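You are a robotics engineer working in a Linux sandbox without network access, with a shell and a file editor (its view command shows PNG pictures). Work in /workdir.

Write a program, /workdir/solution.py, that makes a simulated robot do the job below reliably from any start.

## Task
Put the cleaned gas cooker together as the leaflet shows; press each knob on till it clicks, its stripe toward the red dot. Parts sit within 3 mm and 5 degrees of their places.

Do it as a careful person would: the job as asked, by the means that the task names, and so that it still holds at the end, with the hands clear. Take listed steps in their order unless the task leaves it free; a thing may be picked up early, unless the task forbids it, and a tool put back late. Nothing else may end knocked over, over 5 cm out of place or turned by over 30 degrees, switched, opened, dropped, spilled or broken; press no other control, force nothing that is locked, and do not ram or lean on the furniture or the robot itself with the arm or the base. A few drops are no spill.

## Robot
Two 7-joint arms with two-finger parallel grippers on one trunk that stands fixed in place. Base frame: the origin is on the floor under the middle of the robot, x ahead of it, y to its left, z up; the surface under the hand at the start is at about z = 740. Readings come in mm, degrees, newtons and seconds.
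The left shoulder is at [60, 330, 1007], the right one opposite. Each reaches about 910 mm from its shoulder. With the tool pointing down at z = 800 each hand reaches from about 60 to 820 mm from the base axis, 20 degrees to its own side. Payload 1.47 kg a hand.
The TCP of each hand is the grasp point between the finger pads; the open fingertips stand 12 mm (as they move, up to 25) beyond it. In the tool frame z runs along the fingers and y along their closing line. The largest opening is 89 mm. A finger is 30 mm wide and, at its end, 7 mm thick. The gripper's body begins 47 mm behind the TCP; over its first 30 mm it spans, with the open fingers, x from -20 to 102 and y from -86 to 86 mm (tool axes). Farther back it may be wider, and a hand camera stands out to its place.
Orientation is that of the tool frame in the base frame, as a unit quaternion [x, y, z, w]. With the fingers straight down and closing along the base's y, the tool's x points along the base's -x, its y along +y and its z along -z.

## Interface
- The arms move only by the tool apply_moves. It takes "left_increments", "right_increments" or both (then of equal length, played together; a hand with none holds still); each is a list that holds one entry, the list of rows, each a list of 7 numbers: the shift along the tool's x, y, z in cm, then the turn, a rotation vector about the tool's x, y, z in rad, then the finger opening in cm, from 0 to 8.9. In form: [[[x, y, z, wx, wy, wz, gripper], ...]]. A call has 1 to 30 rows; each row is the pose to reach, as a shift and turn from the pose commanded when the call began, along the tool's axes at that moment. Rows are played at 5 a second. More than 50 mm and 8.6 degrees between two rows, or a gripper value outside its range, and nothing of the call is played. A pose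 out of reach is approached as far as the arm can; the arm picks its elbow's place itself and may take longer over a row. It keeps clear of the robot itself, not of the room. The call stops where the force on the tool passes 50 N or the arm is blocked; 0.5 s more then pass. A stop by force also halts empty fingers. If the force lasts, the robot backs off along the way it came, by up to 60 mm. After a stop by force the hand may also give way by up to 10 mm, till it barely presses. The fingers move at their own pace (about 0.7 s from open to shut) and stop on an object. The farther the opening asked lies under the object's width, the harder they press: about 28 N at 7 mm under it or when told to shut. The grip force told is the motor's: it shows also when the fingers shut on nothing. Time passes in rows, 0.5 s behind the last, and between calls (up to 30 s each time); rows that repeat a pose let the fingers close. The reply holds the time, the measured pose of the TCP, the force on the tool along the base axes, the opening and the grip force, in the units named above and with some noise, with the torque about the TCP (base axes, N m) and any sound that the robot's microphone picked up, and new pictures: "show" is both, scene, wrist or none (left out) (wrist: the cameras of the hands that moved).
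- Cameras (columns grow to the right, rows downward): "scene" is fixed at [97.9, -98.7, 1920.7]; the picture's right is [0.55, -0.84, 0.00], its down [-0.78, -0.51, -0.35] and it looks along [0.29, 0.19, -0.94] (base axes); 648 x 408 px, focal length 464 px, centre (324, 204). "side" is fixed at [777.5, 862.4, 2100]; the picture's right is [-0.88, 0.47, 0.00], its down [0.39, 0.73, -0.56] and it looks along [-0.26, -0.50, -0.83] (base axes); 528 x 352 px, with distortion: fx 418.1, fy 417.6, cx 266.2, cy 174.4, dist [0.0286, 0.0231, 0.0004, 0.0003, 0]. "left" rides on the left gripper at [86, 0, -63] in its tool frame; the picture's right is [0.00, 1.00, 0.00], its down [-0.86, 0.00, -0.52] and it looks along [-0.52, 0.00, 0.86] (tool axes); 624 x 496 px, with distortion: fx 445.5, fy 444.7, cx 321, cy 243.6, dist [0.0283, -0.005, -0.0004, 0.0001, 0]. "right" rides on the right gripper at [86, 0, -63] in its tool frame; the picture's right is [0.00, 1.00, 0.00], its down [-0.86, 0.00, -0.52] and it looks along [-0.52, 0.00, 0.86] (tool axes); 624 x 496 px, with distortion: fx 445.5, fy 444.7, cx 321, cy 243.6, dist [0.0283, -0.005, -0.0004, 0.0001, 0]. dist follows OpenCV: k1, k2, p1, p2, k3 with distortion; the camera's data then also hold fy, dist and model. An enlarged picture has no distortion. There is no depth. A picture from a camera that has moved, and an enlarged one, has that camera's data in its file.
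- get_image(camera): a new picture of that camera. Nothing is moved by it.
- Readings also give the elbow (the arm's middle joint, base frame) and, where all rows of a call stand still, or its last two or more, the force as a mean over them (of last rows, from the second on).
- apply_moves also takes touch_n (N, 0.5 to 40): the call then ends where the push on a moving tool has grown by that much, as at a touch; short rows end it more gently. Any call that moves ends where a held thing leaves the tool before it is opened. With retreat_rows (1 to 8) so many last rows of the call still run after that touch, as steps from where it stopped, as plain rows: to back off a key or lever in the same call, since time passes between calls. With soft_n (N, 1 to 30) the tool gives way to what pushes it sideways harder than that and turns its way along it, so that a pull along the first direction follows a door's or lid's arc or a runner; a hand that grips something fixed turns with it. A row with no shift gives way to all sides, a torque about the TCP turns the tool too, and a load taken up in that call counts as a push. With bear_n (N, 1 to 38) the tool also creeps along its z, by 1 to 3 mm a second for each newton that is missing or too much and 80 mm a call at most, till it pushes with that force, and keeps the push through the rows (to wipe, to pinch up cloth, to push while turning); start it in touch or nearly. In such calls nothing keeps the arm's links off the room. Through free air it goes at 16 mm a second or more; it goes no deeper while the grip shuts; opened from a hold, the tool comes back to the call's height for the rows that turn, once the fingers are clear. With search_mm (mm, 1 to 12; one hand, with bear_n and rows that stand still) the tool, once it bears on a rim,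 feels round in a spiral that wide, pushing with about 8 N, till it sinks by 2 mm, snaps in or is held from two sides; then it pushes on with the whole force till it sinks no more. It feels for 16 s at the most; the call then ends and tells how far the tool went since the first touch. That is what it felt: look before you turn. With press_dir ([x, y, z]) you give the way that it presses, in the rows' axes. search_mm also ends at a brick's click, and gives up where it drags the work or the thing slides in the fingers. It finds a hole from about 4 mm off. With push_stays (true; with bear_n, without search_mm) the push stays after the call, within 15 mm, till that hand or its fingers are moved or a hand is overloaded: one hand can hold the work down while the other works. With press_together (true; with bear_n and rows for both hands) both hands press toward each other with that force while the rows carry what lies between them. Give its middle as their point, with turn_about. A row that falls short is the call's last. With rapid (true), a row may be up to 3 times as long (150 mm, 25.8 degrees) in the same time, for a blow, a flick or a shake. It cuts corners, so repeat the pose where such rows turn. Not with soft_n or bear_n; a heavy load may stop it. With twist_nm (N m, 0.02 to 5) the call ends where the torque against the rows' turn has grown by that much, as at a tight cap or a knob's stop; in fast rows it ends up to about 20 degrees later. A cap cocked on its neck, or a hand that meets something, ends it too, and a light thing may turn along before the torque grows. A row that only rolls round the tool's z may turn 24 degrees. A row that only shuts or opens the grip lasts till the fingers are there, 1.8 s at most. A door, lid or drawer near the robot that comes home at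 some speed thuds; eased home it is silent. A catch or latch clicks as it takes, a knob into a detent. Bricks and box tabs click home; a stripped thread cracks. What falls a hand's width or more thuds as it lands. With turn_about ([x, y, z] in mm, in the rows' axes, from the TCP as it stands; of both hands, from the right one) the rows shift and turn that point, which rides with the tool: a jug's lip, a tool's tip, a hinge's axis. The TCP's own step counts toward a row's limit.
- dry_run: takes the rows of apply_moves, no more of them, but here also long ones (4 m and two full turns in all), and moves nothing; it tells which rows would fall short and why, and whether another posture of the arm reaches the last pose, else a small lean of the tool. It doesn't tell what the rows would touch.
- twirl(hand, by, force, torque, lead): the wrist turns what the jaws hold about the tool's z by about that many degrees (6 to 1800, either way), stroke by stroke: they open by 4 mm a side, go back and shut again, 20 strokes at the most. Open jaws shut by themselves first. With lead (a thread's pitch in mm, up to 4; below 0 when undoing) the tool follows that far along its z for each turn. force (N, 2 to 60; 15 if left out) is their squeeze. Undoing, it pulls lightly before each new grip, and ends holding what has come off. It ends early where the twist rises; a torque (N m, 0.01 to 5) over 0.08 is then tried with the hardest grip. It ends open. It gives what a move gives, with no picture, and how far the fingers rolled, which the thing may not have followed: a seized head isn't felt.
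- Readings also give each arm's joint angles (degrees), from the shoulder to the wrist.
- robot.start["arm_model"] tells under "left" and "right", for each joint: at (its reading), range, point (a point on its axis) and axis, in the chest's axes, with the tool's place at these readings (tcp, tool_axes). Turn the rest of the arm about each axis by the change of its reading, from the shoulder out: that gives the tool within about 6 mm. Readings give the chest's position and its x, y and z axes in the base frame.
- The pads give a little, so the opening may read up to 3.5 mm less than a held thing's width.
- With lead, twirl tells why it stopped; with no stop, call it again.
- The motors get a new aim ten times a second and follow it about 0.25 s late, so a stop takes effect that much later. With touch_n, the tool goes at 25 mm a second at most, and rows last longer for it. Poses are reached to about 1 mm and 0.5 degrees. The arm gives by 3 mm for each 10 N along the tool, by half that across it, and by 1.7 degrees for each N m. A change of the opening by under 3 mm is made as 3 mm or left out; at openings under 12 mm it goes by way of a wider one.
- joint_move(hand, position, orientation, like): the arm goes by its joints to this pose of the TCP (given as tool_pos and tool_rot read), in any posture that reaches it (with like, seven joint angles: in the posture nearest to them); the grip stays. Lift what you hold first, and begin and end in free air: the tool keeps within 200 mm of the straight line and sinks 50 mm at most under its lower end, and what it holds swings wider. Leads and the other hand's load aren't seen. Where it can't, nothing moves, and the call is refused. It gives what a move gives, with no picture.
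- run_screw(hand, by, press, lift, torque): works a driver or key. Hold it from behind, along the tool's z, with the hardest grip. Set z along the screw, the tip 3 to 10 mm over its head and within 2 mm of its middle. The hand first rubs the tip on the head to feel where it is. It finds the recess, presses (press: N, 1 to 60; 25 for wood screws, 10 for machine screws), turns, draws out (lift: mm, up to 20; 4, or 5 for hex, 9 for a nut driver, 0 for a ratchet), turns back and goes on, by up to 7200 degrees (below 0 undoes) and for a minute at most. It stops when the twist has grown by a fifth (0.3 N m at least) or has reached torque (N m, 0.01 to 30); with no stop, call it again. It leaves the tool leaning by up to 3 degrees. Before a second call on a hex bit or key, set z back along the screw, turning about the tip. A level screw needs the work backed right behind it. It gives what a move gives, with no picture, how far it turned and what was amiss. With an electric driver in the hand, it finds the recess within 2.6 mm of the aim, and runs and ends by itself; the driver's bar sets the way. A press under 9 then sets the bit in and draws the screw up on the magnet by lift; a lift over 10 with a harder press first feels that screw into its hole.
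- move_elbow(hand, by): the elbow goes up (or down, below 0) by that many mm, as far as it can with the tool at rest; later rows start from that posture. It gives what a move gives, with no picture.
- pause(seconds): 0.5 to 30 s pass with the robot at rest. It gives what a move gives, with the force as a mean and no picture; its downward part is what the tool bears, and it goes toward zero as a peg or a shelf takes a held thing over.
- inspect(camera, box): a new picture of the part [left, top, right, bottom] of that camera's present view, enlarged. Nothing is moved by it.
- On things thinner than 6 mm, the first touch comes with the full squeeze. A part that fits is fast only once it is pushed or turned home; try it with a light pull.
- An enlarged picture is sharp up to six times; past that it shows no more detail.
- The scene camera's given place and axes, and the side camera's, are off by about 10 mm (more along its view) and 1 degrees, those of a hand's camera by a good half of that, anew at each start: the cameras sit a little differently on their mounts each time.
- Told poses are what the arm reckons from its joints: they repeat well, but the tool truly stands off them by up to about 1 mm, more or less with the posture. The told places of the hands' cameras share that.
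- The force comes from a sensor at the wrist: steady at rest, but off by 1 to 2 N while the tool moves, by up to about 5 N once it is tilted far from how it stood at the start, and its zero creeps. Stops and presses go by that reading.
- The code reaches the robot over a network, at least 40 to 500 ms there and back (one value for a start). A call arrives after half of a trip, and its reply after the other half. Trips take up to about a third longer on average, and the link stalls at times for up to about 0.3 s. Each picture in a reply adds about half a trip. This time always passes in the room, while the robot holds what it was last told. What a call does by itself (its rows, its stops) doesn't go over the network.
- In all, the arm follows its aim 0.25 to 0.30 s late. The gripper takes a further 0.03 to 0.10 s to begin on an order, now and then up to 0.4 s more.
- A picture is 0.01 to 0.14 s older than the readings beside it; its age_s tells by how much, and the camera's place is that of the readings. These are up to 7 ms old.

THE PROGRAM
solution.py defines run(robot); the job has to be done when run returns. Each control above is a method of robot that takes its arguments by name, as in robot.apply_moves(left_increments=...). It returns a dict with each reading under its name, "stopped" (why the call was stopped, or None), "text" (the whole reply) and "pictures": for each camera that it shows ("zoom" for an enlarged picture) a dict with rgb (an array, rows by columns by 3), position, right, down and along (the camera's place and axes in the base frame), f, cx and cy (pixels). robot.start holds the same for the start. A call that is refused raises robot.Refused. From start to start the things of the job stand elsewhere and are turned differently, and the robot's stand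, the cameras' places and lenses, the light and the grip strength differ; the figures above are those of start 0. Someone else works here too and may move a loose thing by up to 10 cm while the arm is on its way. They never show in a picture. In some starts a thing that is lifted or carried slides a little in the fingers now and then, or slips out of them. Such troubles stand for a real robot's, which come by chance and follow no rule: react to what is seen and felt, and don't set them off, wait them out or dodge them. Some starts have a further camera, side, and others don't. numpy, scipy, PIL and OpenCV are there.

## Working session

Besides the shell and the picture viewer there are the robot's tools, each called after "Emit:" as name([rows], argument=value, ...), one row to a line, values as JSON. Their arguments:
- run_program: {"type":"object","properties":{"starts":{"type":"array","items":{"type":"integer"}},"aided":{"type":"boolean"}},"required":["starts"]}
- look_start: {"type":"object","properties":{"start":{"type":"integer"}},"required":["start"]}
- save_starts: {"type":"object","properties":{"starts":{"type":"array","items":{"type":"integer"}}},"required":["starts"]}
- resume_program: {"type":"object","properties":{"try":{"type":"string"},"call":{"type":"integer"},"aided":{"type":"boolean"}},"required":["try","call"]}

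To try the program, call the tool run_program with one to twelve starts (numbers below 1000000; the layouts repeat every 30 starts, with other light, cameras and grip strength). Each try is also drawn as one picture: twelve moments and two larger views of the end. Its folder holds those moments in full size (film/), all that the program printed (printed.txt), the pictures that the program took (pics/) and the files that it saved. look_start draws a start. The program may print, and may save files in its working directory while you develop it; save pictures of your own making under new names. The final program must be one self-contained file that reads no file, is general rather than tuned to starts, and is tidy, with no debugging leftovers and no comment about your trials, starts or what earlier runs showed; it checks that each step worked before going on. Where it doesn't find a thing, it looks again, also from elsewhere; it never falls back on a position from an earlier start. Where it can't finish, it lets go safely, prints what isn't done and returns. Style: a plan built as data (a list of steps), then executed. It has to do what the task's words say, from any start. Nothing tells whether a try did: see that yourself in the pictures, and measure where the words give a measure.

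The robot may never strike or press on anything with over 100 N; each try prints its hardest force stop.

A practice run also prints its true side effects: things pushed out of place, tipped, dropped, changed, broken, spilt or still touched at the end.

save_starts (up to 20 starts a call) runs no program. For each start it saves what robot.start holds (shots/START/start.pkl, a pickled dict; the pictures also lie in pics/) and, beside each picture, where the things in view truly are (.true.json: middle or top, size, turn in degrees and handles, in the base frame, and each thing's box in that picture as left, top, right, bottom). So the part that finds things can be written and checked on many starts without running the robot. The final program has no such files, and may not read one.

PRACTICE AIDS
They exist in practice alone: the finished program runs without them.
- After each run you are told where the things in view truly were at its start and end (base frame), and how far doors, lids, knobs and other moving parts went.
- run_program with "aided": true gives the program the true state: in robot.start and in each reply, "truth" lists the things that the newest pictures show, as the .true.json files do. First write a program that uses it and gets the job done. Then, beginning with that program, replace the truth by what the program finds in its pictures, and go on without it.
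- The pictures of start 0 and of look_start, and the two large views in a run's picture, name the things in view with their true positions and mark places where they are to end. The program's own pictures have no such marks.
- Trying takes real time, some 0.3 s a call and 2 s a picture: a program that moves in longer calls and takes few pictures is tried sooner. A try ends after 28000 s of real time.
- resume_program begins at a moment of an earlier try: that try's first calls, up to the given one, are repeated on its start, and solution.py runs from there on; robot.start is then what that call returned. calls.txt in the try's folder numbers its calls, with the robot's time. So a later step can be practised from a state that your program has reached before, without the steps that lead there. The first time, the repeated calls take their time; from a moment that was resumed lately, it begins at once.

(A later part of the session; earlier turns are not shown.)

```bash
cd /workdir && cat src/c_vision.py src/d_hand.py
```

```text
# --------------------------------------------------------------------------- seeing

CAMERA_MOUNT = shift(86, 0, -63) @ turn("y", -31.15) @ turn("z", 90)

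Match = namedtuple("Match", "shape pose share evidence seen")


def overlap(first, second):
    """Whether two things, each with a shape and a pose, would take up the same room."""
    gap = norm(first.pose[:2, 3] - second.pose[:2, 3])
    return gap < 0.7 * (first.shape.radius + second.shape.radius)


def without_overlaps(matches):
    """Of matches that claim the same room, keeps the one with the most evidence."""
    kept = []
    for match in sorted(matches, key=lambda match: -match.evidence):
        if not any(overlap(match, other) for other in kept):
            kept.append(match)
    return kept


def fingertip(opening):
    """How far beyond the TCP the fingers end; they swing forward as they close."""
    return np.interp(opening, [0, 15, 30, 45, 60, 75, 89], [24.1, 25.1, 24.8, 23.5, 21, 17.1, 12.3])


def finger_boxes(opening):
    """Pad, back and knuckle of both fingers, as boxes in the tool's axes."""
    inner, end = opening / 2, fingertip(opening)
    one = [((-15, inner, end - 39), (15, inner + 7, end)),
           ((-8, inner + 7, end - 45), (8, inner + 14, end - 7)),
           ((-14, inner, end - 58), (14, inner + 19, end - 39))]
    return [np.sort(np.multiply(box, (1, side, 1)), axis=0) for side in (1, -1) for box in one]


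class View:
    """A picture from a hand's camera, with the edges that are in it."""

    def __init__(self, picture, correction, bias, opening):
        axes = np.array([picture["right"], picture["down"], picture["along"]]).T
        self.told = shift(*picture["position"] + bias)
        self.told[:3, :3] = Rotation.from_matrix(axes).as_matrix()
        self.tool = self.told @ inverse(CAMERA_MOUNT)
        self.camera = self.told @ correction
        self.focal = np.array([picture["f"], picture.get("fy", picture["f"])])
        self.centre = np.array([picture["cx"], picture["cy"]]) - 0.5
        self.rgb = self._undistorted(picture)
        self.size = np.array(self.rgb.shape[1::-1])
        self.open = np.zeros(self.rgb.shape[:2], np.uint8)
        self.open[3:-3, 3:-3] = 1
        for box in finger_boxes(opening):
            self.cover(self.tool, box)
        self._find_edges()

    def _undistorted(self, picture):
        matrix = np.eye(3)
        matrix[[0, 1], [0, 1]], matrix[:2, 2] = self.focal, self.centre
        rgb = np.asarray(picture["rgb"], np.uint8)
        maps = cv2.initUndistortRectifyMap(matrix, np.float64(picture.get("dist", [0] * 5)), None,
                                           matrix, rgb.shape[1::-1], cv2.CV_32FC1)
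        return cv2.remap(rgb, *maps, cv2.INTER_CUBIC, borderMode=cv2.BORDER_REPLICATE)

    def _find_edges(self):
        """Notes for each pixel the nearest edge point, to a fraction of a pixel, and its normal."""
        smooth = cv2.GaussianBlur(self.rgb.astype(np.float32), (0, 0), 0.9)
        dx, dy = (cv2.Sobel(smooth, cv2.CV_32F, *order, scale=1 / 8) for order in ((1, 0), (0, 1)))
        xx, yy, xy = (dx * dx).mean(2), (dy * dy).mean(2), (dx * dy).mean(2)
        strength = np.sqrt(xx + yy)
        self.brightness = smooth.mean(2)
        angle = np.arctan2(2 * xy, xx - yy) / 2
        normals = np.dstack([np.cos(angle), np.sin(angle)])
        pixels = np.dstack(np.indices(strength.shape)[::-1]).astype(np.float32)
        ahead, behind = (cv2.remap(strength, pixels + way * normals, None, cv2.INTER_LINEAR)
                         for way in (1, -1))
        bend = 2 * strength - ahead - behind
        floor = max(1.5, 3 * np.percentile(strength, 35))
        edge = (strength >= np.maximum(ahead, behind)) & (strength > floor) & (bend > 0.1 * strength)
        points = pixels + normals * ((ahead - behind) / (2 * np.maximum(bend, 1e-3)))[..., None]
        nearest = tuple(ndimage.distance_transform_edt(~edge, return_distances=False,
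                                                       return_indices=True))
        self.nearest_edge = np.dstack([points, normals])[nearest]

    def cover(self, pose, box):
        """Marks what this box hides."""
        corners = transform(inverse(self.camera) @ pose, grid(*zip(*box)))
        if corners[:, 2].min() > 10:
            hull = cv2.convexHull(np.int32(self.pixels(corners).round()))
            cv2.fillConvexPoly(self.open, hull, 0)
            cv2.polylines(self.open, [hull], True, 0, 5)

    def pixels(self, local):
        """Where points that are given in the camera's axes lie in the picture."""
        return local[..., :2] / np.maximum(local[..., 2:], 1) * self.focal + self.centre

    def project(self, points):
        return self.pixels(transform(inverse(self.camera), points))

    def cells(self, pixels):
        """The rows and columns of these pixels, held within the picture."""
        cells = np.clip(pixels + 0.5, 0, self.size - 1).astype(np.int32)
        return cells[..., 1], cells[..., 0]

    def shows(self, points):
        return self.open[self.cells(self.project(points))] > 0

    def on_level(self, pixels, z):
        """The points at height z that show at these pixels."""
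        rays = np.c_[(pixels - self.centre) / self.focal, np.ones(len(pixels))]
        rays = rays @ self.camera[:3, :3].T
        eye = self.camera[:3, 3]
        return eye + rays * (z - eye[2]) / np.minimum(rays[:, 2:], -0.05)

    def compare(self, edges, poses, tolerance):
        """Compares a model's edge points, at each of these poses, with the picture.

        Gives their agreement (-1 to 1), whether they show, their misses in pixels,
        and their normals and places in the camera's axes.
        """
        local = np.float32(inverse(self.camera) @ poses)
        rotations = local[..., :3, :3].swapaxes(-1, -2)
        points = np.float32(edges[:, :3]) @ rotations + local[..., None, :3, 3]
        ways = np.float32(edges[:, 3:]) @ rotations
        ways = ways[..., :2] * points[..., 2:] - points[..., :2] * ways[..., 2:]
        normals = ways[..., ::-1] * np.float32([-1, 1]) / (norm(ways, axis=-1, keepdims=True) + 1e-6)
        pixels = self.pixels(points)
        cells = self.cells(pixels)
        found, shown = self.nearest_edge[cells], self.open[cells] > 0
        offsets = found[..., :2] - pixels
        width = np.maximum(tolerance * self.focal[0] / np.maximum(points[..., 2], 1), 1.0)
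        aligned = 2 * (found[..., 2:] * normals).sum(-1) ** 4 - 1
        agreement = np.maximum(aligned, -0.4) * np.exp(-(offsets ** 2).sum(-1) / (2 * width ** 2))
        return agreement * shown, shown, (offsets * normals).sum(-1), normals, points

    def contrast(self, shape, poses):
        """How much darker the shape's dark points are than its light ones, from -1 to 1."""
        if not shape.shades:
            return np.zeros(poses.shape[:-2])
        local = inverse(self.camera) @ poses
        places = (points @ local[..., :3, :3].swapaxes(-1, -2) + local[..., None, :3, 3]
                  for points in shape.shades)
        dark, light = (self.brightness[self.cells(self.pixels(each))].mean(-1) for each in places)
        return (light - dark) / (light + dark + 1)

    def scores(self, shape, edges, poses, tolerance):
        """How well these edges of the shape, and its shades, agree with the picture at each pose."""
        weights = norm(edges[:, 3:], axis=1)
        weights /= max(weights.sum(), 1)
        batches = np.array_split(poses, 1 + len(poses) * len(edges) // 50000)
        return np.concatenate([self.compare(edges, batch, tolerance)[0] @ weights
                               + 0.7 * self.contrast(shape, batch) for batch in batches])

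    def edges_in_sight(self, shape, pose):
        return shape.edges[shape.in_sight(transform(inverse(pose), self.camera[:3, 3]))]

    def refine(self, shape, pose, leeway, frame=None, tolerance=1.6):
        """Pulls a shape onto the picture's edges and tells how well it then agrees with them.

        leeway is how far it is likely to be shifted along and turned round the frame's axes.
        """
        frame = shift(*pose[:3, 3]) if frame is None else frame
        local = inverse(self.camera) @ frame
        edges, leeway, change = self.edges_in_sight(shape, pose), np.array(leeway), np.zeros(6)
        moved = pose
        for width in np.geomspace(tolerance, 0.35, 7):
            agreement, _, misses, normals, points = self.compare(edges, moved, width)
            depth = np.maximum(points[:, 2:], 1)
            slopes = np.c_[normals, -(normals * points[:, :2] / depth).sum(1)] * self.focal[0] / depth
            turning = np.cross(points - local[:3, 3], slopes) * np.pi / 180
            rates = np.c_[slopes @ local[:3, :3], turning @ local[:3, :3]] * leeway
            weighted = rates.T * np.maximum(agreement, 0)
            change += np.linalg.solve(weighted @ rates + np.eye(6), weighted @ misses - change)
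            moved = frame @ motion(change * leeway) @ inverse(frame) @ pose
        agreement, shown = self.compare(edges, moved, 0.6)[:2]
        lengths = norm(edges[:, 3:], axis=1)
        agreed, seen = agreement @ lengths, shown @ lengths
        return Match(shape, moved, agreed / max(seen, 1), agreed - 0.25 * seen,
                     seen / max(lengths.sum(), 1))

    def locate(self, shape, pose, within, any_turn=False):
        """The best match of a shape that is slid and turned on its level, up to so far from a pose."""
        step = max(1.5, within / 8)
        half_turn = shape.period / 2 if any_turn else min(shape.period / 2, 8)
        spots = pose[:3, 3] + grid(span(within, step), span(within, step), [0])
        poses = level_poses(spots, span(half_turn, np.degrees(step / shape.radius)))
        poses = poses @ shift(*-pose[:3, 3]) @ pose
        best = poses[self.scores(shape, self.edges_in_sight(shape, pose), poses, 0.7 * step).argmax()]
        return self.refine(shape, best, [3, 3, 0, 0, 0, 10 * bool(shape.period)], tolerance=step)

    def locate_held(self, shape, in_hand):
        """The best match of a shape that may have slid and swung between the finger pads."""
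        pads = self.tool @ shift(z=16)
        slides = grid(span(9, 1.5), [0], span(9, 1.5), [0], span(18, 3), [0])
        poses = pads @ np.array([motion(slide) for slide in slides]) @ shift(z=-16) @ in_hand
        scores = self.scores(shape, self.edges_in_sight(shape, self.tool @ in_hand), poses, 1.0)
        best = poses[(scores - 0.004 * norm(slides, axis=1)).argmax()]
        return self.refine(shape, best, [2, 0.5, 2, 1, 4, 1], pads)

    def search(self, shape, spots, count):
        """The few best matches of an upright shape at these spots, which form a grid."""
        spots = spots[self.shows(spots + (0, 0, shape.height / 2))]
        turns = np.arange(0, 90, 6) if shape is PAN_SUPPORT else [0]
        if not len(spots):
            return []
        poses = level_poses(spots, turns)
        scores = self.scores(shape, shape.plan_edges, poses, 3.0)
        matches = []
        while len(matches) < count and scores.max() > 0.12:
            best = poses[scores.argmax()]
            scores[norm(poses[:, :2, 3] - best[:2, 3], axis=1) < 0.7 * shape.radius] = 0
            matches.append(self.locate(shape, best, 4.5, any_turn=shape is KNOB))
        return matches

    def find_parts(self, level):
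        """All parts that stand on this level."""
        corners = self.on_level(grid([0, self.size[0]], [0, self.size[1]]), level)
        low, high = np.clip([corners.min(0), corners.max(0)], *(self.camera[:3, 3] + [[-450], [450]]))
        matches = []
        for shape in KINDS:
            step = 7 if shape is PAN_SUPPORT else 4
            spots = grid(np.arange(low[0], high[0], step), np.arange(low[1], high[1], step), [level])
            for other in matches:
                if other.share > 0.55:
                    spots = spots[norm(spots - other.pose[:3, 3], axis=1) > 0.8 * other.shape.radius]
            matches += [match for match in self.search(shape, spots, 6) if match.share > 0.42
                        and match.seen > (0.6 if shape is PAN_SUPPORT else 0.85)
                        and self.contrast(shape, match.pose) >= 0]
        return without_overlaps(matches)

    def dots(self):
        """Small round dark spots on a light ground: their pixels, and which of them are red."""
        green = self.rgb[..., 1].astype(np.float32)
        ground = cv2.morphologyEx(cv2.blur(green, (3, 3)), cv2.MORPH_CLOSE, np.ones((35, 35)))
        darkness = 1 - green / np.maximum(ground, 1)
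        count, labels, stats, _ = cv2.connectedComponentsWithStats(np.uint8(darkness > 0.35))
        spots = []
        for label in range(1, count):
            left, top, width, height, area = stats[label]
            window = np.s_[max(top - 3, 0):top + height + 3, max(left - 3, 0):left + width + 3]
            inside = labels[window] == label
            alone = np.count_nonzero(labels[window]) == area and self.open[window].all()
            if alone and 4 <= area <= 1200 and area > 0.55 * width * height:
                row, column = ndimage.center_of_mass(np.clip(darkness[window] - 0.15, 0, 0.45))
                colour = self.rgb[window][inside].mean(0)
                spots.append((column + window[1].start, row + window[0].start,
                              colour[0] > 1.6 * colour[1]))
        spots = np.reshape(spots, (-1, 3))
        return spots[:, :2], spots[:, 2] > 0


# --------------------------------------------------------------------------- moving

WIDE_OPEN = 89.0


class Trouble(Exception):
    """Something did not work as it should."""


def surface_points(boxes, spacing):
    """Points on the faces of these boxes."""
    faces = []
    for low, high in boxes:
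        points = grid(*(np.linspace(a, b, int((b - a) / spacing) + 2) for a, b in zip(low, high)))
        faces.append(points[box_distance(low, high, points) > -0.1])
    return np.vstack(faces)


@functools.cache
def hand_points(opening):
    """Points on the fingers, their links, the camera and the wrist, in the tool's axes."""
    links = opening / 2 + 42
    near = [((-20, -links, -77), (20, links, -47)), ((20, -16, -85), (104, 16, -44))]
    far = [((-40, -60, -150), (40, 60, -77)), ((-50, -50, -300), (50, 50, -150))]
    return np.vstack([surface_points(finger_boxes(opening), 11), surface_points(near, 22),
                      surface_points(far, 55)])


def tool_pose(yaw, tilt=0.0):
    """Fingers down, the camera on the side of yaw, and the fingers tilted toward that side."""
    return turn("z", yaw) @ DOWN @ turn("y", tilt)


def subdivide(poses, step, turn_step=8.0):
    """The poses after the first, with enough others between them for steps of this size."""
    fine = []
    for start, end in zip(poses, poses[1:]):
        distance, angle = apart(start, end)
        count = int(np.ceil(max(distance / step, angle / turn_step, 1)))
        whole = between(start, end)
        fine += [start @ motion(whole * (k + 1) / count) for k in range(count)]
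    return fine


class Hand:
    """One arm, with its gripper and its camera."""

    def __init__(self, robot, side):
        self.robot, self.side = robot, side
        self.outward = 1 if side == "left" else -1
        self.shoulder = np.add(robot.start["chest position"], (60, 330 * self.outward, 0))
        self.camera_correction, self.camera_bias, self.offset = np.eye(4), np.zeros(3), np.zeros(3)
        self.ordered_opening = WIDE_OPEN
        self._read(robot.start)

    def _read(self, reply):
        self.told = shift(*reply[f"{self.side}_tool_pos"])
        self.told[:3, :3] = Rotation.from_quat(reply[f"{self.side}_tool_rot"]).as_matrix()
        self.opening = reply[f"{self.side}_gripper_width"]
        self.joints = reply[f"{self.side}_joint angles"]
        return reply

    @property
    def pose(self):
        """The tool's pose, in the frame that the camera's place is told in."""
        return shift(*self.offset) @ self.told

    def _increments(self, poses):
        rows, last = [], np.zeros(3)
        for pose in poses:
            way, rotation = np.split(between(self.pose, pose), 2)
            other_way_round = rotation * (1 - 360 / max(norm(rotation), 1e-9))
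            last = min(rotation, other_way_round, key=lambda vector: norm(vector - last))
            rows.append([*way / 10, *np.radians(last), self.ordered_opening / 10])
        return {f"{self.side}_increments": [np.round(rows, 5).tolist()]}

    def play(self, poses, **options):
        return self._read(self.robot.apply_moves(**self._increments(poses), **options))

    def move(self, poses, step=40.0, **options):
        """Goes through these poses; gives the reason if it is stopped on the way."""
        rows = subdivide([self.pose, *poses], step)
        rows.append(rows[-1])
        for first in range(0, len(rows), 30):
            stopped = self.play(rows[first:first + 30], **options)["stopped"]
            if stopped:
                return stopped
        return None

    def can_follow(self, poses):
        every = 1 + len(poses) // 28
        rows = self._increments([*poses[every::every], poses[-1]])
        return "fall short" not in self.robot.dry_run(**rows)["text"]

    def settle(self, goal):
        """Goes to a pose nearby, and takes out most of what the joints' friction leaves."""
        stopped = self.move([goal], step=10)
        for _ in range(3):
            if stopped or apart(self.pose, goal)[0] < 0.45:
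                break
            stopped = self.move([self.pose @ motion(between(self.pose, goal) / 2)])
        if stopped or apart(self.pose, goal)[0] > 3:
            raise Trouble(stopped or f"the {self.side} hand fell short of its goal")

    def set_opening(self, opening):
        if opening != self.ordered_opening:
            self.ordered_opening = opening
            self.play([self.pose])

    def press(self, force, **options):
        """Bears straight down with this force; tells whether a click was heard."""
        down = (-self.pose[2, :3]).round(4).tolist()
        return "heard" in self.play([self.pose] * 5, bear_n=force, press_dir=down, **options)

    def look(self):
        picture = self.play([self.pose], show="wrist")["pictures"][self.side]
        view = View(picture, self.camera_correction, self.camera_bias, self.opening)
        self.offset = view.tool[:3, 3] - self.told[:3, 3]
        return view

    def posture(self, pose):
        """With the elbow up: the wrist's bearing, its distance out and up, and the tool's roll."""
        x, y, up = transform(pose, (0, 0, -247)) - self.shoulder
        bearing = np.degrees(np.arctan2(y, x))
        return bearing, np.hypot(x, y), up, wrap(heading(pose @ DOWN) - bearing)

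    def strain(self, pose):
        """Near 0 for an easy pose; from 1 on, too far, too near or too twisted for the arm."""
        _, out, up, roll = self.posture(pose)
        limits = (np.hypot(out - 76, up) - 580) / 62, (280 - out) / 90, (abs(roll) - 130) / 35
        return max(0, *limits) ** 2 + abs(roll) / 3600

    def straighten_elbow(self):
        """Brings the elbow back up if it has drifted to one side."""
        if abs(self.joints[2]) < 25:
            return
        bearing, _, _, roll = self.posture(self.pose)
        _, lift, _, bend, _, pitch, _ = self.joints
        like = [-self.outward * bearing, lift, 0, bend, 0, pitch, self.outward * roll]
        orientation = Rotation.from_matrix(self.told[:3, :3]).as_quat().tolist()
        with contextlib.suppress(self.robot.Refused):
            self._read(self.robot.joint_move(hand=self.side, position=self.told[:3, 3].tolist(),
                                             orientation=orientation, like=list(map(float, like))))

    def crossing(self, start, goal):
        """Poses along a line that bends round the shoulder, with the wrist kept in its range."""
        (bearing, out, _, roll), (end_bearing, end_out, _, end_roll) = map(self.posture, (start, goal))
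        swing = wrap(end_bearing - bearing) + end_roll - roll
        tilt = between(turn("z", swing) @ start, goal) * (0, 0, 0, 1, 1, 1)
        way = goal[:3, 3] - start[:3, 3]
        count = int(max(norm(way) / 30, abs(swing) / 7, norm(tilt) / 7)) + 1
        poses = []
        for share in np.arange(1, count + 1) / count:
            pose = turn("z", swing * share) @ start @ motion(tilt * share)
            pose[:3, 3] = start[:3, 3] + way * share
            here, distance = self.posture(pose)[:2]
            push = max(0, min(out, end_out, 260) - distance)
            poses.append(shift(*transform(turn("z", here), (push, 0, 0))) @ pose)
        return poses
```

```bash
cd /workdir && cat src/e_bench.py src/f_grips.py
```

```text
# ------------------------------------------------------------------------ the bench

TABLE_HEIGHT = 740.0
COOKER_VIEWPOINTS = ((470, 60), (470, -150), (470, 270), (330, 60), (640, 60))
# Spots to look down on, in the cooker's axes, for the left hand; the right hand mirrors them.
VIEWPOINTS = ((-110, 130), (-110, 450), (150, 400))
MORE_VIEWPOINTS = ((-190, 0), (-190, 290), (20, 330), (20, 580), (-230, 600), (280, 520), (120, 90))
# Views for calibration: the spot's y in the cooker's axes, the roll, the tilt and the distance.
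CALIBRATION_VIEWS = ((0, 0, 31, 300), (20, 0, 0, 270), (100, 90, 0, 170), (100, 150, -15, 210),
                     (100, 0, 0, 160), (100, -90, 0, 170), (60, -140, 10, 260))


@dataclass(eq=False)
class Part:
    shape: Shape
    pose: np.ndarray
    evidence: float = np.inf
    fitted: bool = False


def pair_dots(view, cooker):
    """Pairs the cooker's dots with their pixels, given a rough pose of the cooker."""
    pixels, is_red = view.dots()
    seen = transform(inverse(cooker), view.on_level(pixels, cooker[2, 3]))
    best = np.zeros((0, 2), int)
    for offset in (seen[is_red, None] - DOTS[DOT_IS_RED]).reshape(-1, 3):
        near = norm(seen[:, None] - offset - DOTS, axis=2) < 8
        pairs = np.argwhere(near & (is_red[:, None] == DOT_IS_RED))
        if norm(offset) < 45 and len(pairs) > max(2, len(best)):
            best = pairs
    return DOTS[best[:, 1]], pixels[best[:, 0]]


def rough_cooker_pose(view):
    """The cooker's pose from its two red dots, or None if the view doesn't show them."""
    pixels, is_red = view.dots()
    reds = view.on_level(pixels[is_red], TABLE_HEIGHT + COOKER_HEIGHT)
    for left, right in itertools.permutations(reds, 2):
        x, y, _ = left - right
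        pose = shift(*(left + right) / 2) @ turn("z", np.degrees(np.arctan2(-x, y)))
        pose = pose @ shift(-DOTS[0, 0])
        if abs(np.hypot(x, y) - 2 * BURNER_Y) < 15 and len(pair_dots(view, pose)[0]) >= 4:
            return pose
    return None


def fit_camera(sightings, cooker):
    """The camera's correction and the cooker's pose that best explain these views of the dots."""
    def unpack(values):
        return motion(values[:6]), cooker @ shift(*values[6:8]) @ turn("z", values[8])

    def misses(values):
        correction, pose = unpack(values)
        found = [view.pixels(transform(inverse(view.told @ correction) @ pose, dots)) - pixels
                 for view, dots, pixels in sightings]
        return np.r_[np.vstack(found).ravel(), values[:6] / (30, 30, 30, 3, 3, 3)]

    if sum(len(dots) > 0 for _, dots, _ in sightings) < 4:
        raise Trouble("a hand's camera saw too little of the cooker's dots")
    fit = optimize.least_squares(misses, np.zeros(9), loss="soft_l1", f_scale=0.7)
    if np.median(np.abs(fit.fun)) > 1.2:
        raise Trouble("a hand's camera could not be calibrated on the cooker's dots")
    return unpack(fit.x)


class Bench:
    """The two hands, what they know of the things on the table, and their ways among them."""

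    def __init__(self, robot):
        self.hands = [Hand(robot, "left"), Hand(robot, "right")]
        self.cooker = None
        self.burner_y = {}
        self.parts = []
        self.working = None

    @property
    def table(self):
        return TABLE_HEIGHT if self.cooker is None else self.cooker[2, 3] - COOKER_HEIGHT

    def loose(self, shape):
        return [part for part in self.parts if part.shape is shape and not part.fitted]

    def clearance(self, points, without=None):
        """How far each of these points is from the cooker and the parts."""
        room = np.full(points.shape[:-1], 40.0)
        low = points[..., 2] < self.table + 170
        if self.cooker is None or not low.any():
            return room
        points = points[low]
        gaps = COOKER.distance(transform(inverse(self.cooker), points))
        for part in self.parts:
            local = transform(inverse(part.pose), points)
            near = norm(local, axis=1) < part.shape.radius + part.shape.height + 40
            if part is not without and near.any():
                gaps[near] = np.minimum(gaps[near], part.shape.distance(local[near]))
        room[low] = np.minimum(gaps, 40)
        return room

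    def before_leaflet(self, pose):
        """The pose, drawn straight toward the robot till it is well in front of the leaflet."""
        if self.cooker is None or pose[2, 3] > self.table + 310:
            return pose
        depth = transform(inverse(self.cooker), pose[:3, 3])[0]
        return shift(*self.cooker[:3, 0] * min(0, 30 - depth)) @ pose

    def route(self, hand, goal, load=None):
        """The way up, across and down to the goal, no higher than it needs; None if there is none.

        load is a held part's shape and its pose in the tool's axes.
        """
        points = hand_points(round(hand.opening))
        if load:
            points = np.vstack([points, transform(load.pose, load.shape.edges[::3, :3])])
        for height in self.table + np.arange(30, 330, 12):
            start, end = (shift(z=max(0, height - pose[2, 3])) @ pose for pose in (hand.pose, goal))
            corners = [start, end]
            if norm(end[:2, 3] - start[:2, 3]) > 40 or apart(start, end)[1] > 30:
                corners[1:1] = map(self.before_leaflet, corners)
            poses = [start] + [pose for leg in zip(corners, corners[1:]) for pose in hand.crossing(*leg)]
            swept = np.array([transform(pose, points) for pose in poses])
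            if swept[..., 2].min() > self.table + 15 and self.clearance(swept).min() > 14:
                easy = max(map(hand.strain, poses)) < max(1.2, hand.strain(start) + 0.1)
                return poses + [goal] if easy and hand.can_follow(poses + [goal]) else None
        return None

    def travel(self, hand, goals, load=None):
        """Takes the hand to the first of these goals that it has a way to, and gives its number."""
        if self.working not in (None, hand):
            self.park(self.working)
        self.working = hand
        for number, goal in enumerate(goals):
            poses = self.route(hand, goal, load)
            if poses:
                stopped = hand.move(poses, step=30 if load else 45)
                if stopped:
                    raise Trouble(stopped)
                return number
        raise Trouble(f"the {hand.side} hand found no way to its goal")

    def park(self, hand):
        spot = hand.shoulder + (230, 270 * hand.outward, 70)
        self.working = hand
        self.travel(hand, [shift(*spot) @ tool_pose(yaw * hand.outward) for yaw in (50, 0, 100)])
        hand.straighten_elbow()
        self.working = None

    def look_at(self, hand, spot, distance, tilt, roll=0):
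        """A view with this spot in its middle, taken with about this roll of the wrist."""
        bearing = np.degrees(np.arctan2(*(spot - hand.shoulder)[1::-1]))
        aim = transform(CAMERA_MOUNT, (0, 0, distance))
        goals = [shift(*spot) @ tool_pose(bearing + roll + change, tilt + extra) @ shift(*-aim)
                 for extra in (0, -15, 15) for change in (0, -30, 30, -60, 60, -100, 100, -140, 140)]
        hand.set_opening(WIDE_OPEN)
        self.travel(hand, [goal for goal in goals if hand.strain(goal) < 0.7])
        return hand.look()

    def look_down(self, hand, spot, distance=430):
        return self.look_at(hand, np.r_[spot[:2], self.table], distance, tilt=31)

    def find_cooker(self):
        hand = self.hands[0]
        for spot in COOKER_VIEWPOINTS:
            self.cooker = rough_cooker_pose(self.look_down(hand, spot, 450))
            if self.cooker is not None:
                return
        raise Trouble("the cooker was not found")

    def feel_cooker_top(self, hand):
        """The height at which the fingertips touch the cooker's top."""
        hand.set_opening(20)
        above = self.cooker @ shift(*FREE_SPOT) @ shift(z=50)
        self.travel(hand, [above @ tool_pose(yaw) for yaw in (0, 180)])
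        start = hand.pose
        touched = hand.move([shift(z=-45) @ start], step=3, touch_n=3)
        height = hand.pose[2, 3] - fingertip(hand.opening)
        hand.move([start])
        if not touched:
            raise Trouble("the cooker's top was not felt where it was seen")
        return height

    def calibrate(self, hand):
        """Finds how the hand's camera sits, and makes it agree with the other on the cooker."""
        sightings = []
        for y, roll, tilt, distance in CALIBRATION_VIEWS:
            spot = transform(self.cooker, (SPINDLE_X + 10, y * hand.outward, 0))
            with contextlib.suppress(Trouble):
                view = self.look_at(hand, spot, distance, tilt, roll)
                sightings.append((view, *pair_dots(view, self.cooker)))
        felt = shift(z=self.feel_cooker_top(hand) - self.cooker[2, 3]) @ self.cooker
        hand.camera_correction, cooker = fit_camera(sightings, felt)
        if hand is self.hands[0]:
            self.cooker = cooker
        spindle = SPINDLE_X, BURNER_Y * hand.outward, 0
        hand.camera_bias = transform(self.cooker, spindle) - transform(cooker, spindle)

    def tell_burners_apart(self):
        view = self.look_down(self.hands[0], transform(self.cooker, (-20, 0, 0)), 360)

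        def agreement(burner_y):
            places = {size: self.cooker @ shift(BURNER_X, y, PLATE_TOP) for size, y in burner_y.items()}
            return sum(view.locate(BOSSES[size], place, 3).share for size, place in places.items())

        self.burner_y = max(({"small": y, "large": -y} for y in (BURNER_Y, -BURNER_Y)), key=agreement)

    def take_stock(self, hand, spot, distance=430):
        """Looks down on a spot and notes the loose parts round it."""
        view = self.look_down(hand, spot, distance)
        view.cover(self.cooker, COOKER_BODY)
        for match in view.find_parts(self.table):
            rivals = [part for part in self.parts if overlap(part, match) and not part.fitted]
            if all(match.evidence > part.evidence for part in rivals):
                self.parts = [part for part in self.parts if part not in rivals]
                self.parts.append(Part(match.shape, match.pose, match.evidence))

    def survey(self, hand, viewpoints, enough=lambda: False):
        for x, y in viewpoints:
            if enough():
                return
            with contextlib.suppress(Trouble):
                self.take_stock(hand, transform(self.cooker, (x, y * hand.outward, 0)))

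    def search(self, shapes, viewpoints):
        """Looks round with both hands till there is a loose part for each of these shapes."""
        def enough():
            return all(len(self.loose(shape)) >= shapes.count(shape) for shape in shapes)

        for hand in sorted(self.hands, key=lambda hand: hand is not self.working):
            self.survey(hand, viewpoints, enough)

    def get_to_know(self, shapes):
        """Finds the cooker, calibrates both cameras and finds the parts."""
        self.park(self.hands[1])
        self.hands[0].straighten_elbow()
        self.find_cooker()
        for hand in self.hands:
            self.calibrate(hand)
            if not self.burner_y:
                self.tell_burners_apart()
            self.survey(hand, VIEWPOINTS)
        self.search(shapes, MORE_VIEWPOINTS)


# -------------------------------------------------------------------------- gripping

# tool: the tool's pose in the part's axes; opening: for coming and going; width: when gripped.
Grip = namedtuple("Grip", "tool opening width effort")
STANDOFF = 32.0


def pinches(width, play, tips, lowest, tilts=(0, 12, -12, 24, -24), yaws=(0,)):
    """Grips across a part's axis with the tips at one height and their corners above another."""
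    grips = []
    for tilt, yaw in itertools.product(tilts, yaws):
        height = max(tips, lowest + 15 * np.sin(np.radians(abs(tilt))))
        tool = shift(z=height) @ tool_pose(yaw, tilt) @ shift(z=-fingertip(width))
        grips.append(Grip(tool, width + play, width, abs(tilt) / 12))
    return grips


def wall_grips(rim):
    """Grips on a drip bowl's sloping wall, with the fingers along the slope."""
    along_wall = shift(0, rim - 7.7, 8.8) @ turn("x", -37)
    return [Grip(along_wall @ tool_pose(yaw) @ shift(z=-fingertip(5)), 12.5, 5, 0) for yaw in (0, 180)]


def prong_grips():
    """Grips on one prong of a pan support, with the camera over its middle."""
    return [Grip(shift(51, 0, 54) @ tool_pose(180, tilt) @ shift(z=9 - fingertip(8)), 24, 8, abs(tilt) / 25)
            for tilt in (0, 12, -12, 24, 34)]


GRIPS = {
    SMALL_BOWL: wall_grips(52), LARGE_BOWL: wall_grips(61),
    TUBE: pinches(20, 15, tips=20.5, lowest=20),
    SMALL_CROWN: pinches(51, 15, tips=10, lowest=6), LARGE_CROWN: pinches(59, 15, tips=10, lowest=6),
    SMALL_CAP: pinches(51, 15, tips=6.5, lowest=3, tilts=(0, 12, -12)),
    LARGE_CAP: pinches(59, 15, tips=6.5, lowest=3, tilts=(0, 12, -12)),
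    PAN_SUPPORT: prong_grips(),
    RING: pinches(48, 14, tips=1, lowest=0.8, tilts=(0,)),
    KNOB: pinches(12, 16, tips=12, lowest=12, yaws=(0, 180)),
}


def same_poses(shape, pose):
    """The poses in which the shape stands just as it does in this one."""
    return [pose @ turn("z", angle) for angle in np.arange(0, 359, shape.period or 12)]


def backed_off(tool):
    return tool @ shift(z=-STANDOFF)
```

```bash
cd /workdir && cat src/g_job.py; cat dev/rec.py dev/common.py dev/show.py dev/mock.py build.sh
```

```text
# ------------------------------------------------------------------------- the work

# A part goes to x and z in the cooker's axes, at its burner's y; depth is how far it slides in.
Step = namedtuple("Step", "shape burner x z depth clicks", defaults=[False])
ATTEMPTS = 8


class Fitter(Bench):
    """Fetches parts and fits them to the cooker."""

    def __init__(self, robot):
        super().__init__(robot)
        self.held, self.grip, self.taken_from = None, None, None

    def seat(self, step):
        return self.cooker @ shift(step.x, self.burner_y[step.burner], step.z)

    def ranked(self, hand, shape, pose, grip, without=None):
        """The ways of holding a part in this pose with this grip, as (cost, the part's pose)."""
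        points = hand_points(grip.opening)
        ways = []
        for turned in same_poses(shape, pose):
            tool = turned @ grip.tool
            strain = max(map(hand.strain, (tool, backed_off(tool), shift(z=70) @ tool)))
            if strain >= 1:
                continue
            placed = np.array([transform(each, points) for each in (tool, backed_off(tool))])
            gaps = self.clearance(placed, without)
            if gaps.min() > 0:
                crowding = (np.maximum(1 - gaps / 16, 0) ** 3).sum() / 5
                ways.append((2 * strain + crowding + self.nearness_to_leaflet(placed), turned))
        return sorted(ways, key=lambda way: way[0])

    def nearness_to_leaflet(self, points):
        x, y, _ = transform(inverse(self.cooker), points).reshape(-1, 3).T
        return max(0, np.minimum(x - 170, 310 - np.abs(y)).max()) / 20

    def options(self, parts, goal):
        """The hands and grips that can take one of these parts to the goal, the best first."""
        options = []
        for part, hand in itertools.product(parts, self.hands):
            for grip in GRIPS[part.shape]:
                picks = self.ranked(hand, part.shape, part.pose, grip, part)
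                places = picks and self.ranked(hand, part.shape, goal, grip, part)
                if places:
                    distance = norm(part.pose[:3, 3] - goal[:3, 3])
                    options.append((picks[0][0] + places[0][0] + grip.effort + distance / 150,
                                    hand, part, grip))
        return [option[1:] for option in sorted(options, key=lambda option: option[0])]

    def see(self, hand, part, within):
        """Takes a close look at a loose part and corrects its pose; gives how far off it was."""
        match = hand.look().locate(part.shape, part.pose, within)
        note('see', part.shape.name, match, part.pose)
        if match.share < 0.35:
            self.parts.remove(part)
            raise Trouble("it is not where it was seen")
        off, part.pose = apart(part.pose, match.pose)[0], match.pose
        return off

    def pick(self, hand, part, grip):
        poses = [pose for _, pose in self.ranked(hand, part.shape, part.pose, grip, part)][:8]
        hand.set_opening(grip.opening)
        part.pose = poses[self.travel(hand, [backed_off(pose @ grip.tool) for pose in poses])]
        self.taken_from = part.pose
        self.see(hand, part, within=12)
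        hand.settle(backed_off(part.pose @ grip.tool))
        tool = part.pose @ grip.tool
        if hand.move([tool], step=4, touch_n=4) and apart(hand.pose, tool)[0] > 2:
            self.parts.remove(part)
            raise Trouble("the fingers met something on their way down")
        if self.see(hand, part, within=5) > 2.5:
            raise Trouble("it has been moved")
        hand.set_opening(max(0, grip.width - 20))
        self.parts.remove(part)
        in_hand = inverse(hand.pose) @ part.pose
        in_hand = shift(y=(inverse(grip.tool) - in_hand)[1, 3]) @ in_hand
        self.held, self.grip = Part(part.shape, in_hand), grip
        note('gripped', hand.opening, between(inverse(grip.tool), in_hand))
        self.check_hold(hand)

    def holds(self, hand):
        return self.held is not None and abs(hand.opening - self.grip.width) < 3.5

    def check_hold(self, hand):
        if not self.holds(hand):
            raise Trouble("it is not between the fingers")

    def check_slide(self, hand):
        """Looks at the held part and notes it if it has slid; tells whether it had."""
        self.check_hold(hand)
        match = hand.look().locate_held(self.held.shape, self.held.pose)
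        note('held', self.held.shape.name, match, hand.pose @ self.held.pose)
        in_hand = inverse(hand.pose) @ match.pose
        distance, angle = apart(self.held.pose, in_hand)
        slid = match.share > 0.3 and (distance > 1.5 or angle > 3)
        if slid:
            self.held.pose = in_hand
        return slid

    def bring(self, hand, pose, depth):
        """Carries the held part to just above this pose, and lines it up; gives the pose as turned."""
        def tool_above(target, height):
            return shift(z=depth + height) @ target @ inverse(self.held.pose)

        grip = self.grip._replace(tool=inverse(self.held.pose))
        poses = [turned for _, turned in self.ranked(hand, self.held.shape, pose, grip)][:12]
        pose = poses[self.travel(hand, [tool_above(each, 20) for each in poses], self.held)]
        for _ in range(3):
            if not self.check_slide(hand):
                break
            hand.settle(tool_above(pose, 20))
        hand.settle(tool_above(pose, 5))
        return pose

    def height_over(self, hand, pose):
        return (hand.pose @ self.held.pose - pose)[2, 3]

    def lower(self, hand, pose):
        """Lowers the held part till it touches; gives how far above the pose it then is."""
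        hand.move([shift(z=-4 - self.height_over(hand, pose)) @ hand.pose], step=2, touch_n=4)
        note('lowered', between(pose, hand.pose @ self.held.pose), hand.last[hand.side + '_wrist_force'])
        self.check_hold(hand)
        return self.height_over(hand, pose)

    def insert(self, hand, step):
        """Puts the held part in its seat, feeling for the way in if it catches on a rim."""
        for _ in range(3):
            seat = self.bring(hand, self.seat(step), step.depth)
            play = 3.0 if step.clicks else 1.5
            if self.lower(hand, seat) > play:
                hand.press(8, search_mm=4)
                note('searched', between(seat, hand.pose @ self.held.pose), hand.last['text'][-300:])
                self.check_slide(hand)
            if self.height_over(hand, seat) < play:
                if not step.clicks or hand.press(20) or hand.press(28):
                    return seat
        raise Trouble("it did not go into its place")

    def let_go(self, hand):
        """Opens the fingers and draws them back; gives the part as it was left."""
        part = Part(self.held.shape, hand.pose @ self.held.pose)
        hand.set_opening(self.grip.opening)
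        self.held = None
        hand.move([backed_off(hand.pose)], step=8)
        self.parts.append(part)
        return part

    def set_down(self, hand, pose):
        pose = self.bring(hand, pose, 0)
        self.lower(hand, pose)
        self.let_go(hand).pose = pose

    def check_seat(self, hand, part, seat):
        view = hand.look()
        match = view.locate(part.shape, seat, 4)
        note('seat0', part.shape.name, match, seat)
        match = view.refine(part.shape, match.pose, [1, 1, 1, 3, 3, 3 * bool(part.shape.period)])
        note('seat1', part.shape.name, match, seat)
        distance, angle = apart(seat, match.pose)
        if match.share < 0.3 or distance > 2.5 or lean(match.pose) > 4:
            part.pose = match.pose
            raise Trouble("it does not sit right")
        part.pose, part.fitted = seat, True

    def attempt(self, step):
        """Fits a part, or passes it on toward the hand that can; tells whether it is fitted."""
        if not self.loose(step.shape):
            self.search([step.shape], VIEWPOINTS + MORE_VIEWPOINTS)
        parts = self.loose(step.shape)
        direct = self.options(parts, self.seat(step))
        half_way = self.cooker @ shift(*FREE_SPOT)
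        options = direct or self.options(parts, half_way)
        if not options:
            raise Trouble("no hand can get hold of it" if parts else "it was not found")
        hand, part, grip = options[0]
        note('option', step.shape.name, hand.side, bool(direct), part.pose[:3, 3], grip.effort)
        self.pick(hand, part, grip)
        if not direct:
            self.set_down(hand, half_way)
            return False
        seat = self.insert(hand, step)
        self.check_seat(hand, self.let_go(hand), seat)
        return True

    def recover(self, step):
        """Puts back what is still held, draws the hand clear and looks for what has gone astray."""
        hand = self.working
        if self.holds(hand):
            self.set_down(hand, self.taken_from)
            return
        spot = hand.pose[:3, 3]
        if self.held is not None:
            hand.set_opening(self.grip.opening)
            self.held = None
        hand.move([backed_off(hand.pose)], step=8)
        self.take_stock(hand, spot, 330)

    def fit(self, step):
        """Carries out one step; tells whether it worked."""
        for _ in range(ATTEMPTS):
            try:
                if self.attempt(step):
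                    return True
            except Trouble as trouble:
                print(f"{step.shape.name}: {trouble}")
                self.recover(step)
        return False


# ------------------------------------------------------------------------- the plan

PLAN = [
    Step(SMALL_BOWL, "small", BURNER_X, z=4, depth=18),
    Step(LARGE_BOWL, "large", BURNER_X, z=4, depth=18),
    Step(TUBE, "large", BURNER_X, z=6, depth=16),
    Step(TUBE, "small", BURNER_X, z=6, depth=16),
    Step(LARGE_CROWN, "large", BURNER_X, z=15, depth=23),
    Step(SMALL_CROWN, "small", BURNER_X, z=15, depth=23),
    Step(SMALL_CAP, "small", BURNER_X, z=34, depth=7),
    Step(LARGE_CAP, "large", BURNER_X, z=34, depth=7),
    Step(PAN_SUPPORT, "small", BURNER_X, z=0, depth=6),
    Step(PAN_SUPPORT, "large", BURNER_X, z=0, depth=6),
    Step(RING, "large", SPINDLE_X, z=0, depth=19),
    Step(RING, "small", SPINDLE_X, z=0, depth=19),
    Step(KNOB, "small", SPINDLE_X, z=9, depth=10, clicks=True),
    Step(KNOB, "large", SPINDLE_X, z=9, depth=10, clicks=True),
]


def run(robot):
    fitter = Fitter(robot)
    to_do = list(PLAN)
    try:
        fitter.get_to_know([step.shape for step in PLAN])
        while to_do and fitter.fit(to_do[0]):
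            to_do.pop(0)
        fitter.park(fitter.working)
    except (Trouble, robot.Refused) as trouble:
        print(f"Stopped: {trouble}")
    for step in to_do:
        print(f"Not done: the {step.shape.name} of the {step.burner} burner")


# ---- development only
import pickle as _pk, time as _tm
LOG=[]
_look=Hand.look
def _rec_look(self):
    picture = self.play([self.pose], show="wrist")["pictures"][self.side]
    view = View(picture, self.camera_correction, self.camera_bias, self.opening)
    self.offset = view.tool[:3, 3] - self.told[:3, 3]
    import sys
    f=sys._getframe(1);names=[]
    while f and len(names)<4: names.append(f.f_code.co_name);f=f.f_back
    LOG.append(dict(pic=picture,side=self.side,w=self.opening,cal=self.camera_correction,told=self.told,bias=self.camera_bias,by=names,q=self.joints,truth=self.last.get('truth'),t=self.last['time_s']))
    return view
Hand.look=_rec_look
_read0=Hand._read
def _rec_read(self,reply):
    self.last=reply
    return _read0(self,reply)
Hand._read=_rec_read
def dump(): _pk.dump(LOG,open('log.pkl','wb'))
def _can(self, poses):
    every = 1 + len(poses) // 28
    rows = self._increments([*poses[every::every], poses[-1]])
    t=self.robot.dry_run(**rows)["text"]
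    if "fall short" in t: print('DRY',self.side,self.pose[:3,3].round(),poses[-1][:3,3].round(),np.round(self.posture(self.pose)),np.round(self.posture(poses[-1])),self.joints,len(poses),t[:300])
    return "fall short" not in t
Hand.can_follow=_can
np.set_printoptions(precision=1,suppress=True,linewidth=220)
_notes=open('notes.txt','w') if not __import__('os').path.exists('src') else None
def note(*a):
    a=list(a)
    for i,x in enumerate(a):
        if isinstance(x,Match):
            a[i]=f'share {x.share:.2f} seen {x.seen:.2f}';LOG[-1].setdefault('matches',[]).append((x.shape.name,x.pose,a[i+1],a[0]))
            a[i+1]=between(a[i+1],x.pose);break
    print(f'[{len(LOG)-1}]',*a,file=_notes,flush=True)
_print=print
def print(*a,**k):
    if 'file' not in k and _notes: _print(f'[{len(LOG)-1}] !!',*a,file=_notes,flush=True)
    _print(*a,**k)
_run=run
_gtk=Bench.get_to_know
def _gtk2(self,shapes):
    _gtk(self,shapes)
    note('cooker',self.cooker[:3,3],round(heading(self.cooker),2),self.burner_y,[(between(np.eye(4),h.camera_correction),h.camera_bias,h.offset) for h in self.hands],len(self.parts))
Bench.get_to_know=_gtk2
def run(robot):
    t=_tm.process_time()
    try: _run(robot)
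    finally: dump();print('cpu',round(_tm.process_time()-t),'pictures',len(LOG))
import sys,pickle,json,glob,time,os
sys.path.insert(0,'/workdir')
for _f in sorted(glob.glob('/workdir/src/*.py')): exec(compile(open(_f).read(),_f,'exec'))
from mont import mont
np.set_printoptions(precision=2,suppress=True,linewidth=200)
NAME={'small drip bowl':SMALL_BOWL,'large drip bowl':LARGE_BOWL,'brass mixing tube':TUBE,'small burner crown':SMALL_CROWN,'large burner crown':LARGE_CROWN,'small burner cap':SMALL_CAP,'large burner cap':LARGE_CAP,'pan support':PAN_SUPPORT,'chrome knob ring':RING,'gas knob':KNOB}
def truth(s):
    T={}
    for f in glob.glob(f'/workdir/shots/{s%30}/pics/*.true.json'):
        for t in json.load(open(f))['things']: T[(t['name'],tuple(t['centre']))]=t
    return list(T.values())
def true_cooker(s):
    ck=[t for t in truth(s) if t['name'].startswith('two')][0]['centre'];return shift(ck[0],ck[1],802)
def load(run): return pickle.load(open(f'/workdir/runs/{run}/log.pkl','rb'))
def view(l,cal=None): return View(l['pic'],l['cal'] if cal is None else cal,l.get('bias',np.zeros(3)),l['w'])
def draw(v,ms,k=1,edges=False):
    a=cv2.resize(np.ascontiguousarray(v.rgb[...,::-1]),None,fx=k,fy=k,interpolation=cv2.INTER_CUBIC)
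    m=cv2.resize(v.open,None,fx=k,fy=k,interpolation=cv2.INTER_NEAREST)==0
    a[m]=a[m]//2+np.uint8([0,0,60])
    if edges:
        p=np.unique(v.nearest_edge[...,:2].reshape(-1,2),axis=0);p=np.clip(((p+.5)*k).astype(int),0,v.size*k-1);a[p[:,1],p[:,0]]=(255,255,0)
    for m in ms:
        e=v.edges_in_sight(m.shape,m.pose);ag=v.compare(e,m.pose,0.6)[0];p=(v.project(transform(m.pose,e[:,:3]))+.5)*k
        for q,g in zip(p,ag): cv2.circle(a,(int(q[0]),int(q[1])),1,(0,255,0) if g>0.5 else (0,0,255),-1)
        cv2.putText(a,f'{m.shape.name[:1]}{m.shape.name.split()[-1]} {m.share:.2f} {m.evidence:.0f}',(int(p[:,0].min()),int(p[:,1].min())-2),0,0.5,(0,255,255),1)
    return a
SURVEYS=['011_start1']+[f'012_start{s}' for s in range(2,10)]
from common import *
run=sys.argv[1];L=load(run);SH={s.name:s for s in KINDS};ims=[]
for i in map(int,sys.argv[3:]):
    l=L[i];v=view(l);ms=[]
    for name,pose,exp,tag in l.get('matches',[])[-1:]:
        e=v.edges_in_sight(SH[name],pose);ag,sh=v.compare(e,pose,0.6)[:2];w=norm(e[:,3:],axis=1)
        ms.append(Match(SH[name],pose,ag@w/max(sh@w,1),0,0))
    a=draw(v,ms,edges='e' in sys.argv[2]) if 'r' not in sys.argv[2] else v.rgb[...,::-1].copy()
    cv2.putText(a,f"{i} {l['side'][0]} {l['by'][0]}",(5,20),0,0.6,(0,255,0),2);ims.append(a)
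mont(ims,min(len(ims),3 if len(ims)<7 else 4),'/workdir/v/a.png',1 if len(ims)<7 else 0.75)
# planner test without vision or physics
from common import *
import builtins,types
def note(*a):
    if VERBOSE and a[0]=='option': print('  ',*a)
import common;common.note=note
VERBOSE=len(sys.argv)>2
class Fake:
    class Refused(Exception): pass
    def __init__(s,n): s.start=pickle.load(open(f'/workdir/shots/{n}/start.pkl','rb'))
def play(self,poses,**k):
    self.told=poses[-1];self.last={self.side+'_wrist_force':0,'text':''};return {'stopped':None,'heard':1}
Hand.play=play;Hand.can_follow=lambda s,p:True;Hand.straighten_elbow=lambda s:None
def so(self,o):
    self.ordered_opening=o;self.opening=o
Hand.set_opening=so
Fitter.see=lambda s,h,p,within:0
Fitter.check_slide=lambda s,h:False
def ch(s,h): h.opening=s.grip.width
Fitter.check_hold=ch
def lower(s,h,pose): h.told=pose@inverse(s.held.pose);return 0
Fitter.lower=lower
def cs(s,h,part,seat): part.pose,part.fitted=seat,True
Fitter.check_seat=cs
_route=Bench.route;N=[0]
def route(self,hand,goal,load=None):
    r=_route(self,hand,goal,load)
    if r is None: N[0]+=1
    if r is None and VERBOSE: print('     no route',np.round(hand.posture(hand.pose)),np.round(hand.posture(goal)),hand.pose[:3,3],goal[:3,3])
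    return r
Bench.route=route
for n in eval(sys.argv[1]):
    t0=time.time();N[0]=0
    f=Fitter(Fake(n));f.cooker=true_cooker(n);f.burner_y={'small':100,'large':-100}
    f.parts=[Part(NAME[t['name']],shift(*t['centre'][:2],740)@turn('z',t['yaw']+90)) for t in truth(n) if t['name'] in NAME]
    f.park(f.hands[0]);f.park(f.hands[1]);relay=0
    try:
        for st in PLAN:
            for k in range(4):
                if f.attempt(st): break
                relay+=1
            else: raise Trouble('relay loop')
        f.park(f.working)
        print(n,'ok relays',relay,'failed routes',N[0],round(time.time()-t0))
    except Trouble as e: print(n,'FAIL',st.shape.name,st.burner,e)
#!/bin/bash
# build.sh [extra files]: concatenates the pieces
cd /workdir && cat src/*.py "$@" > solution.py && python3 -c "import solution"
```

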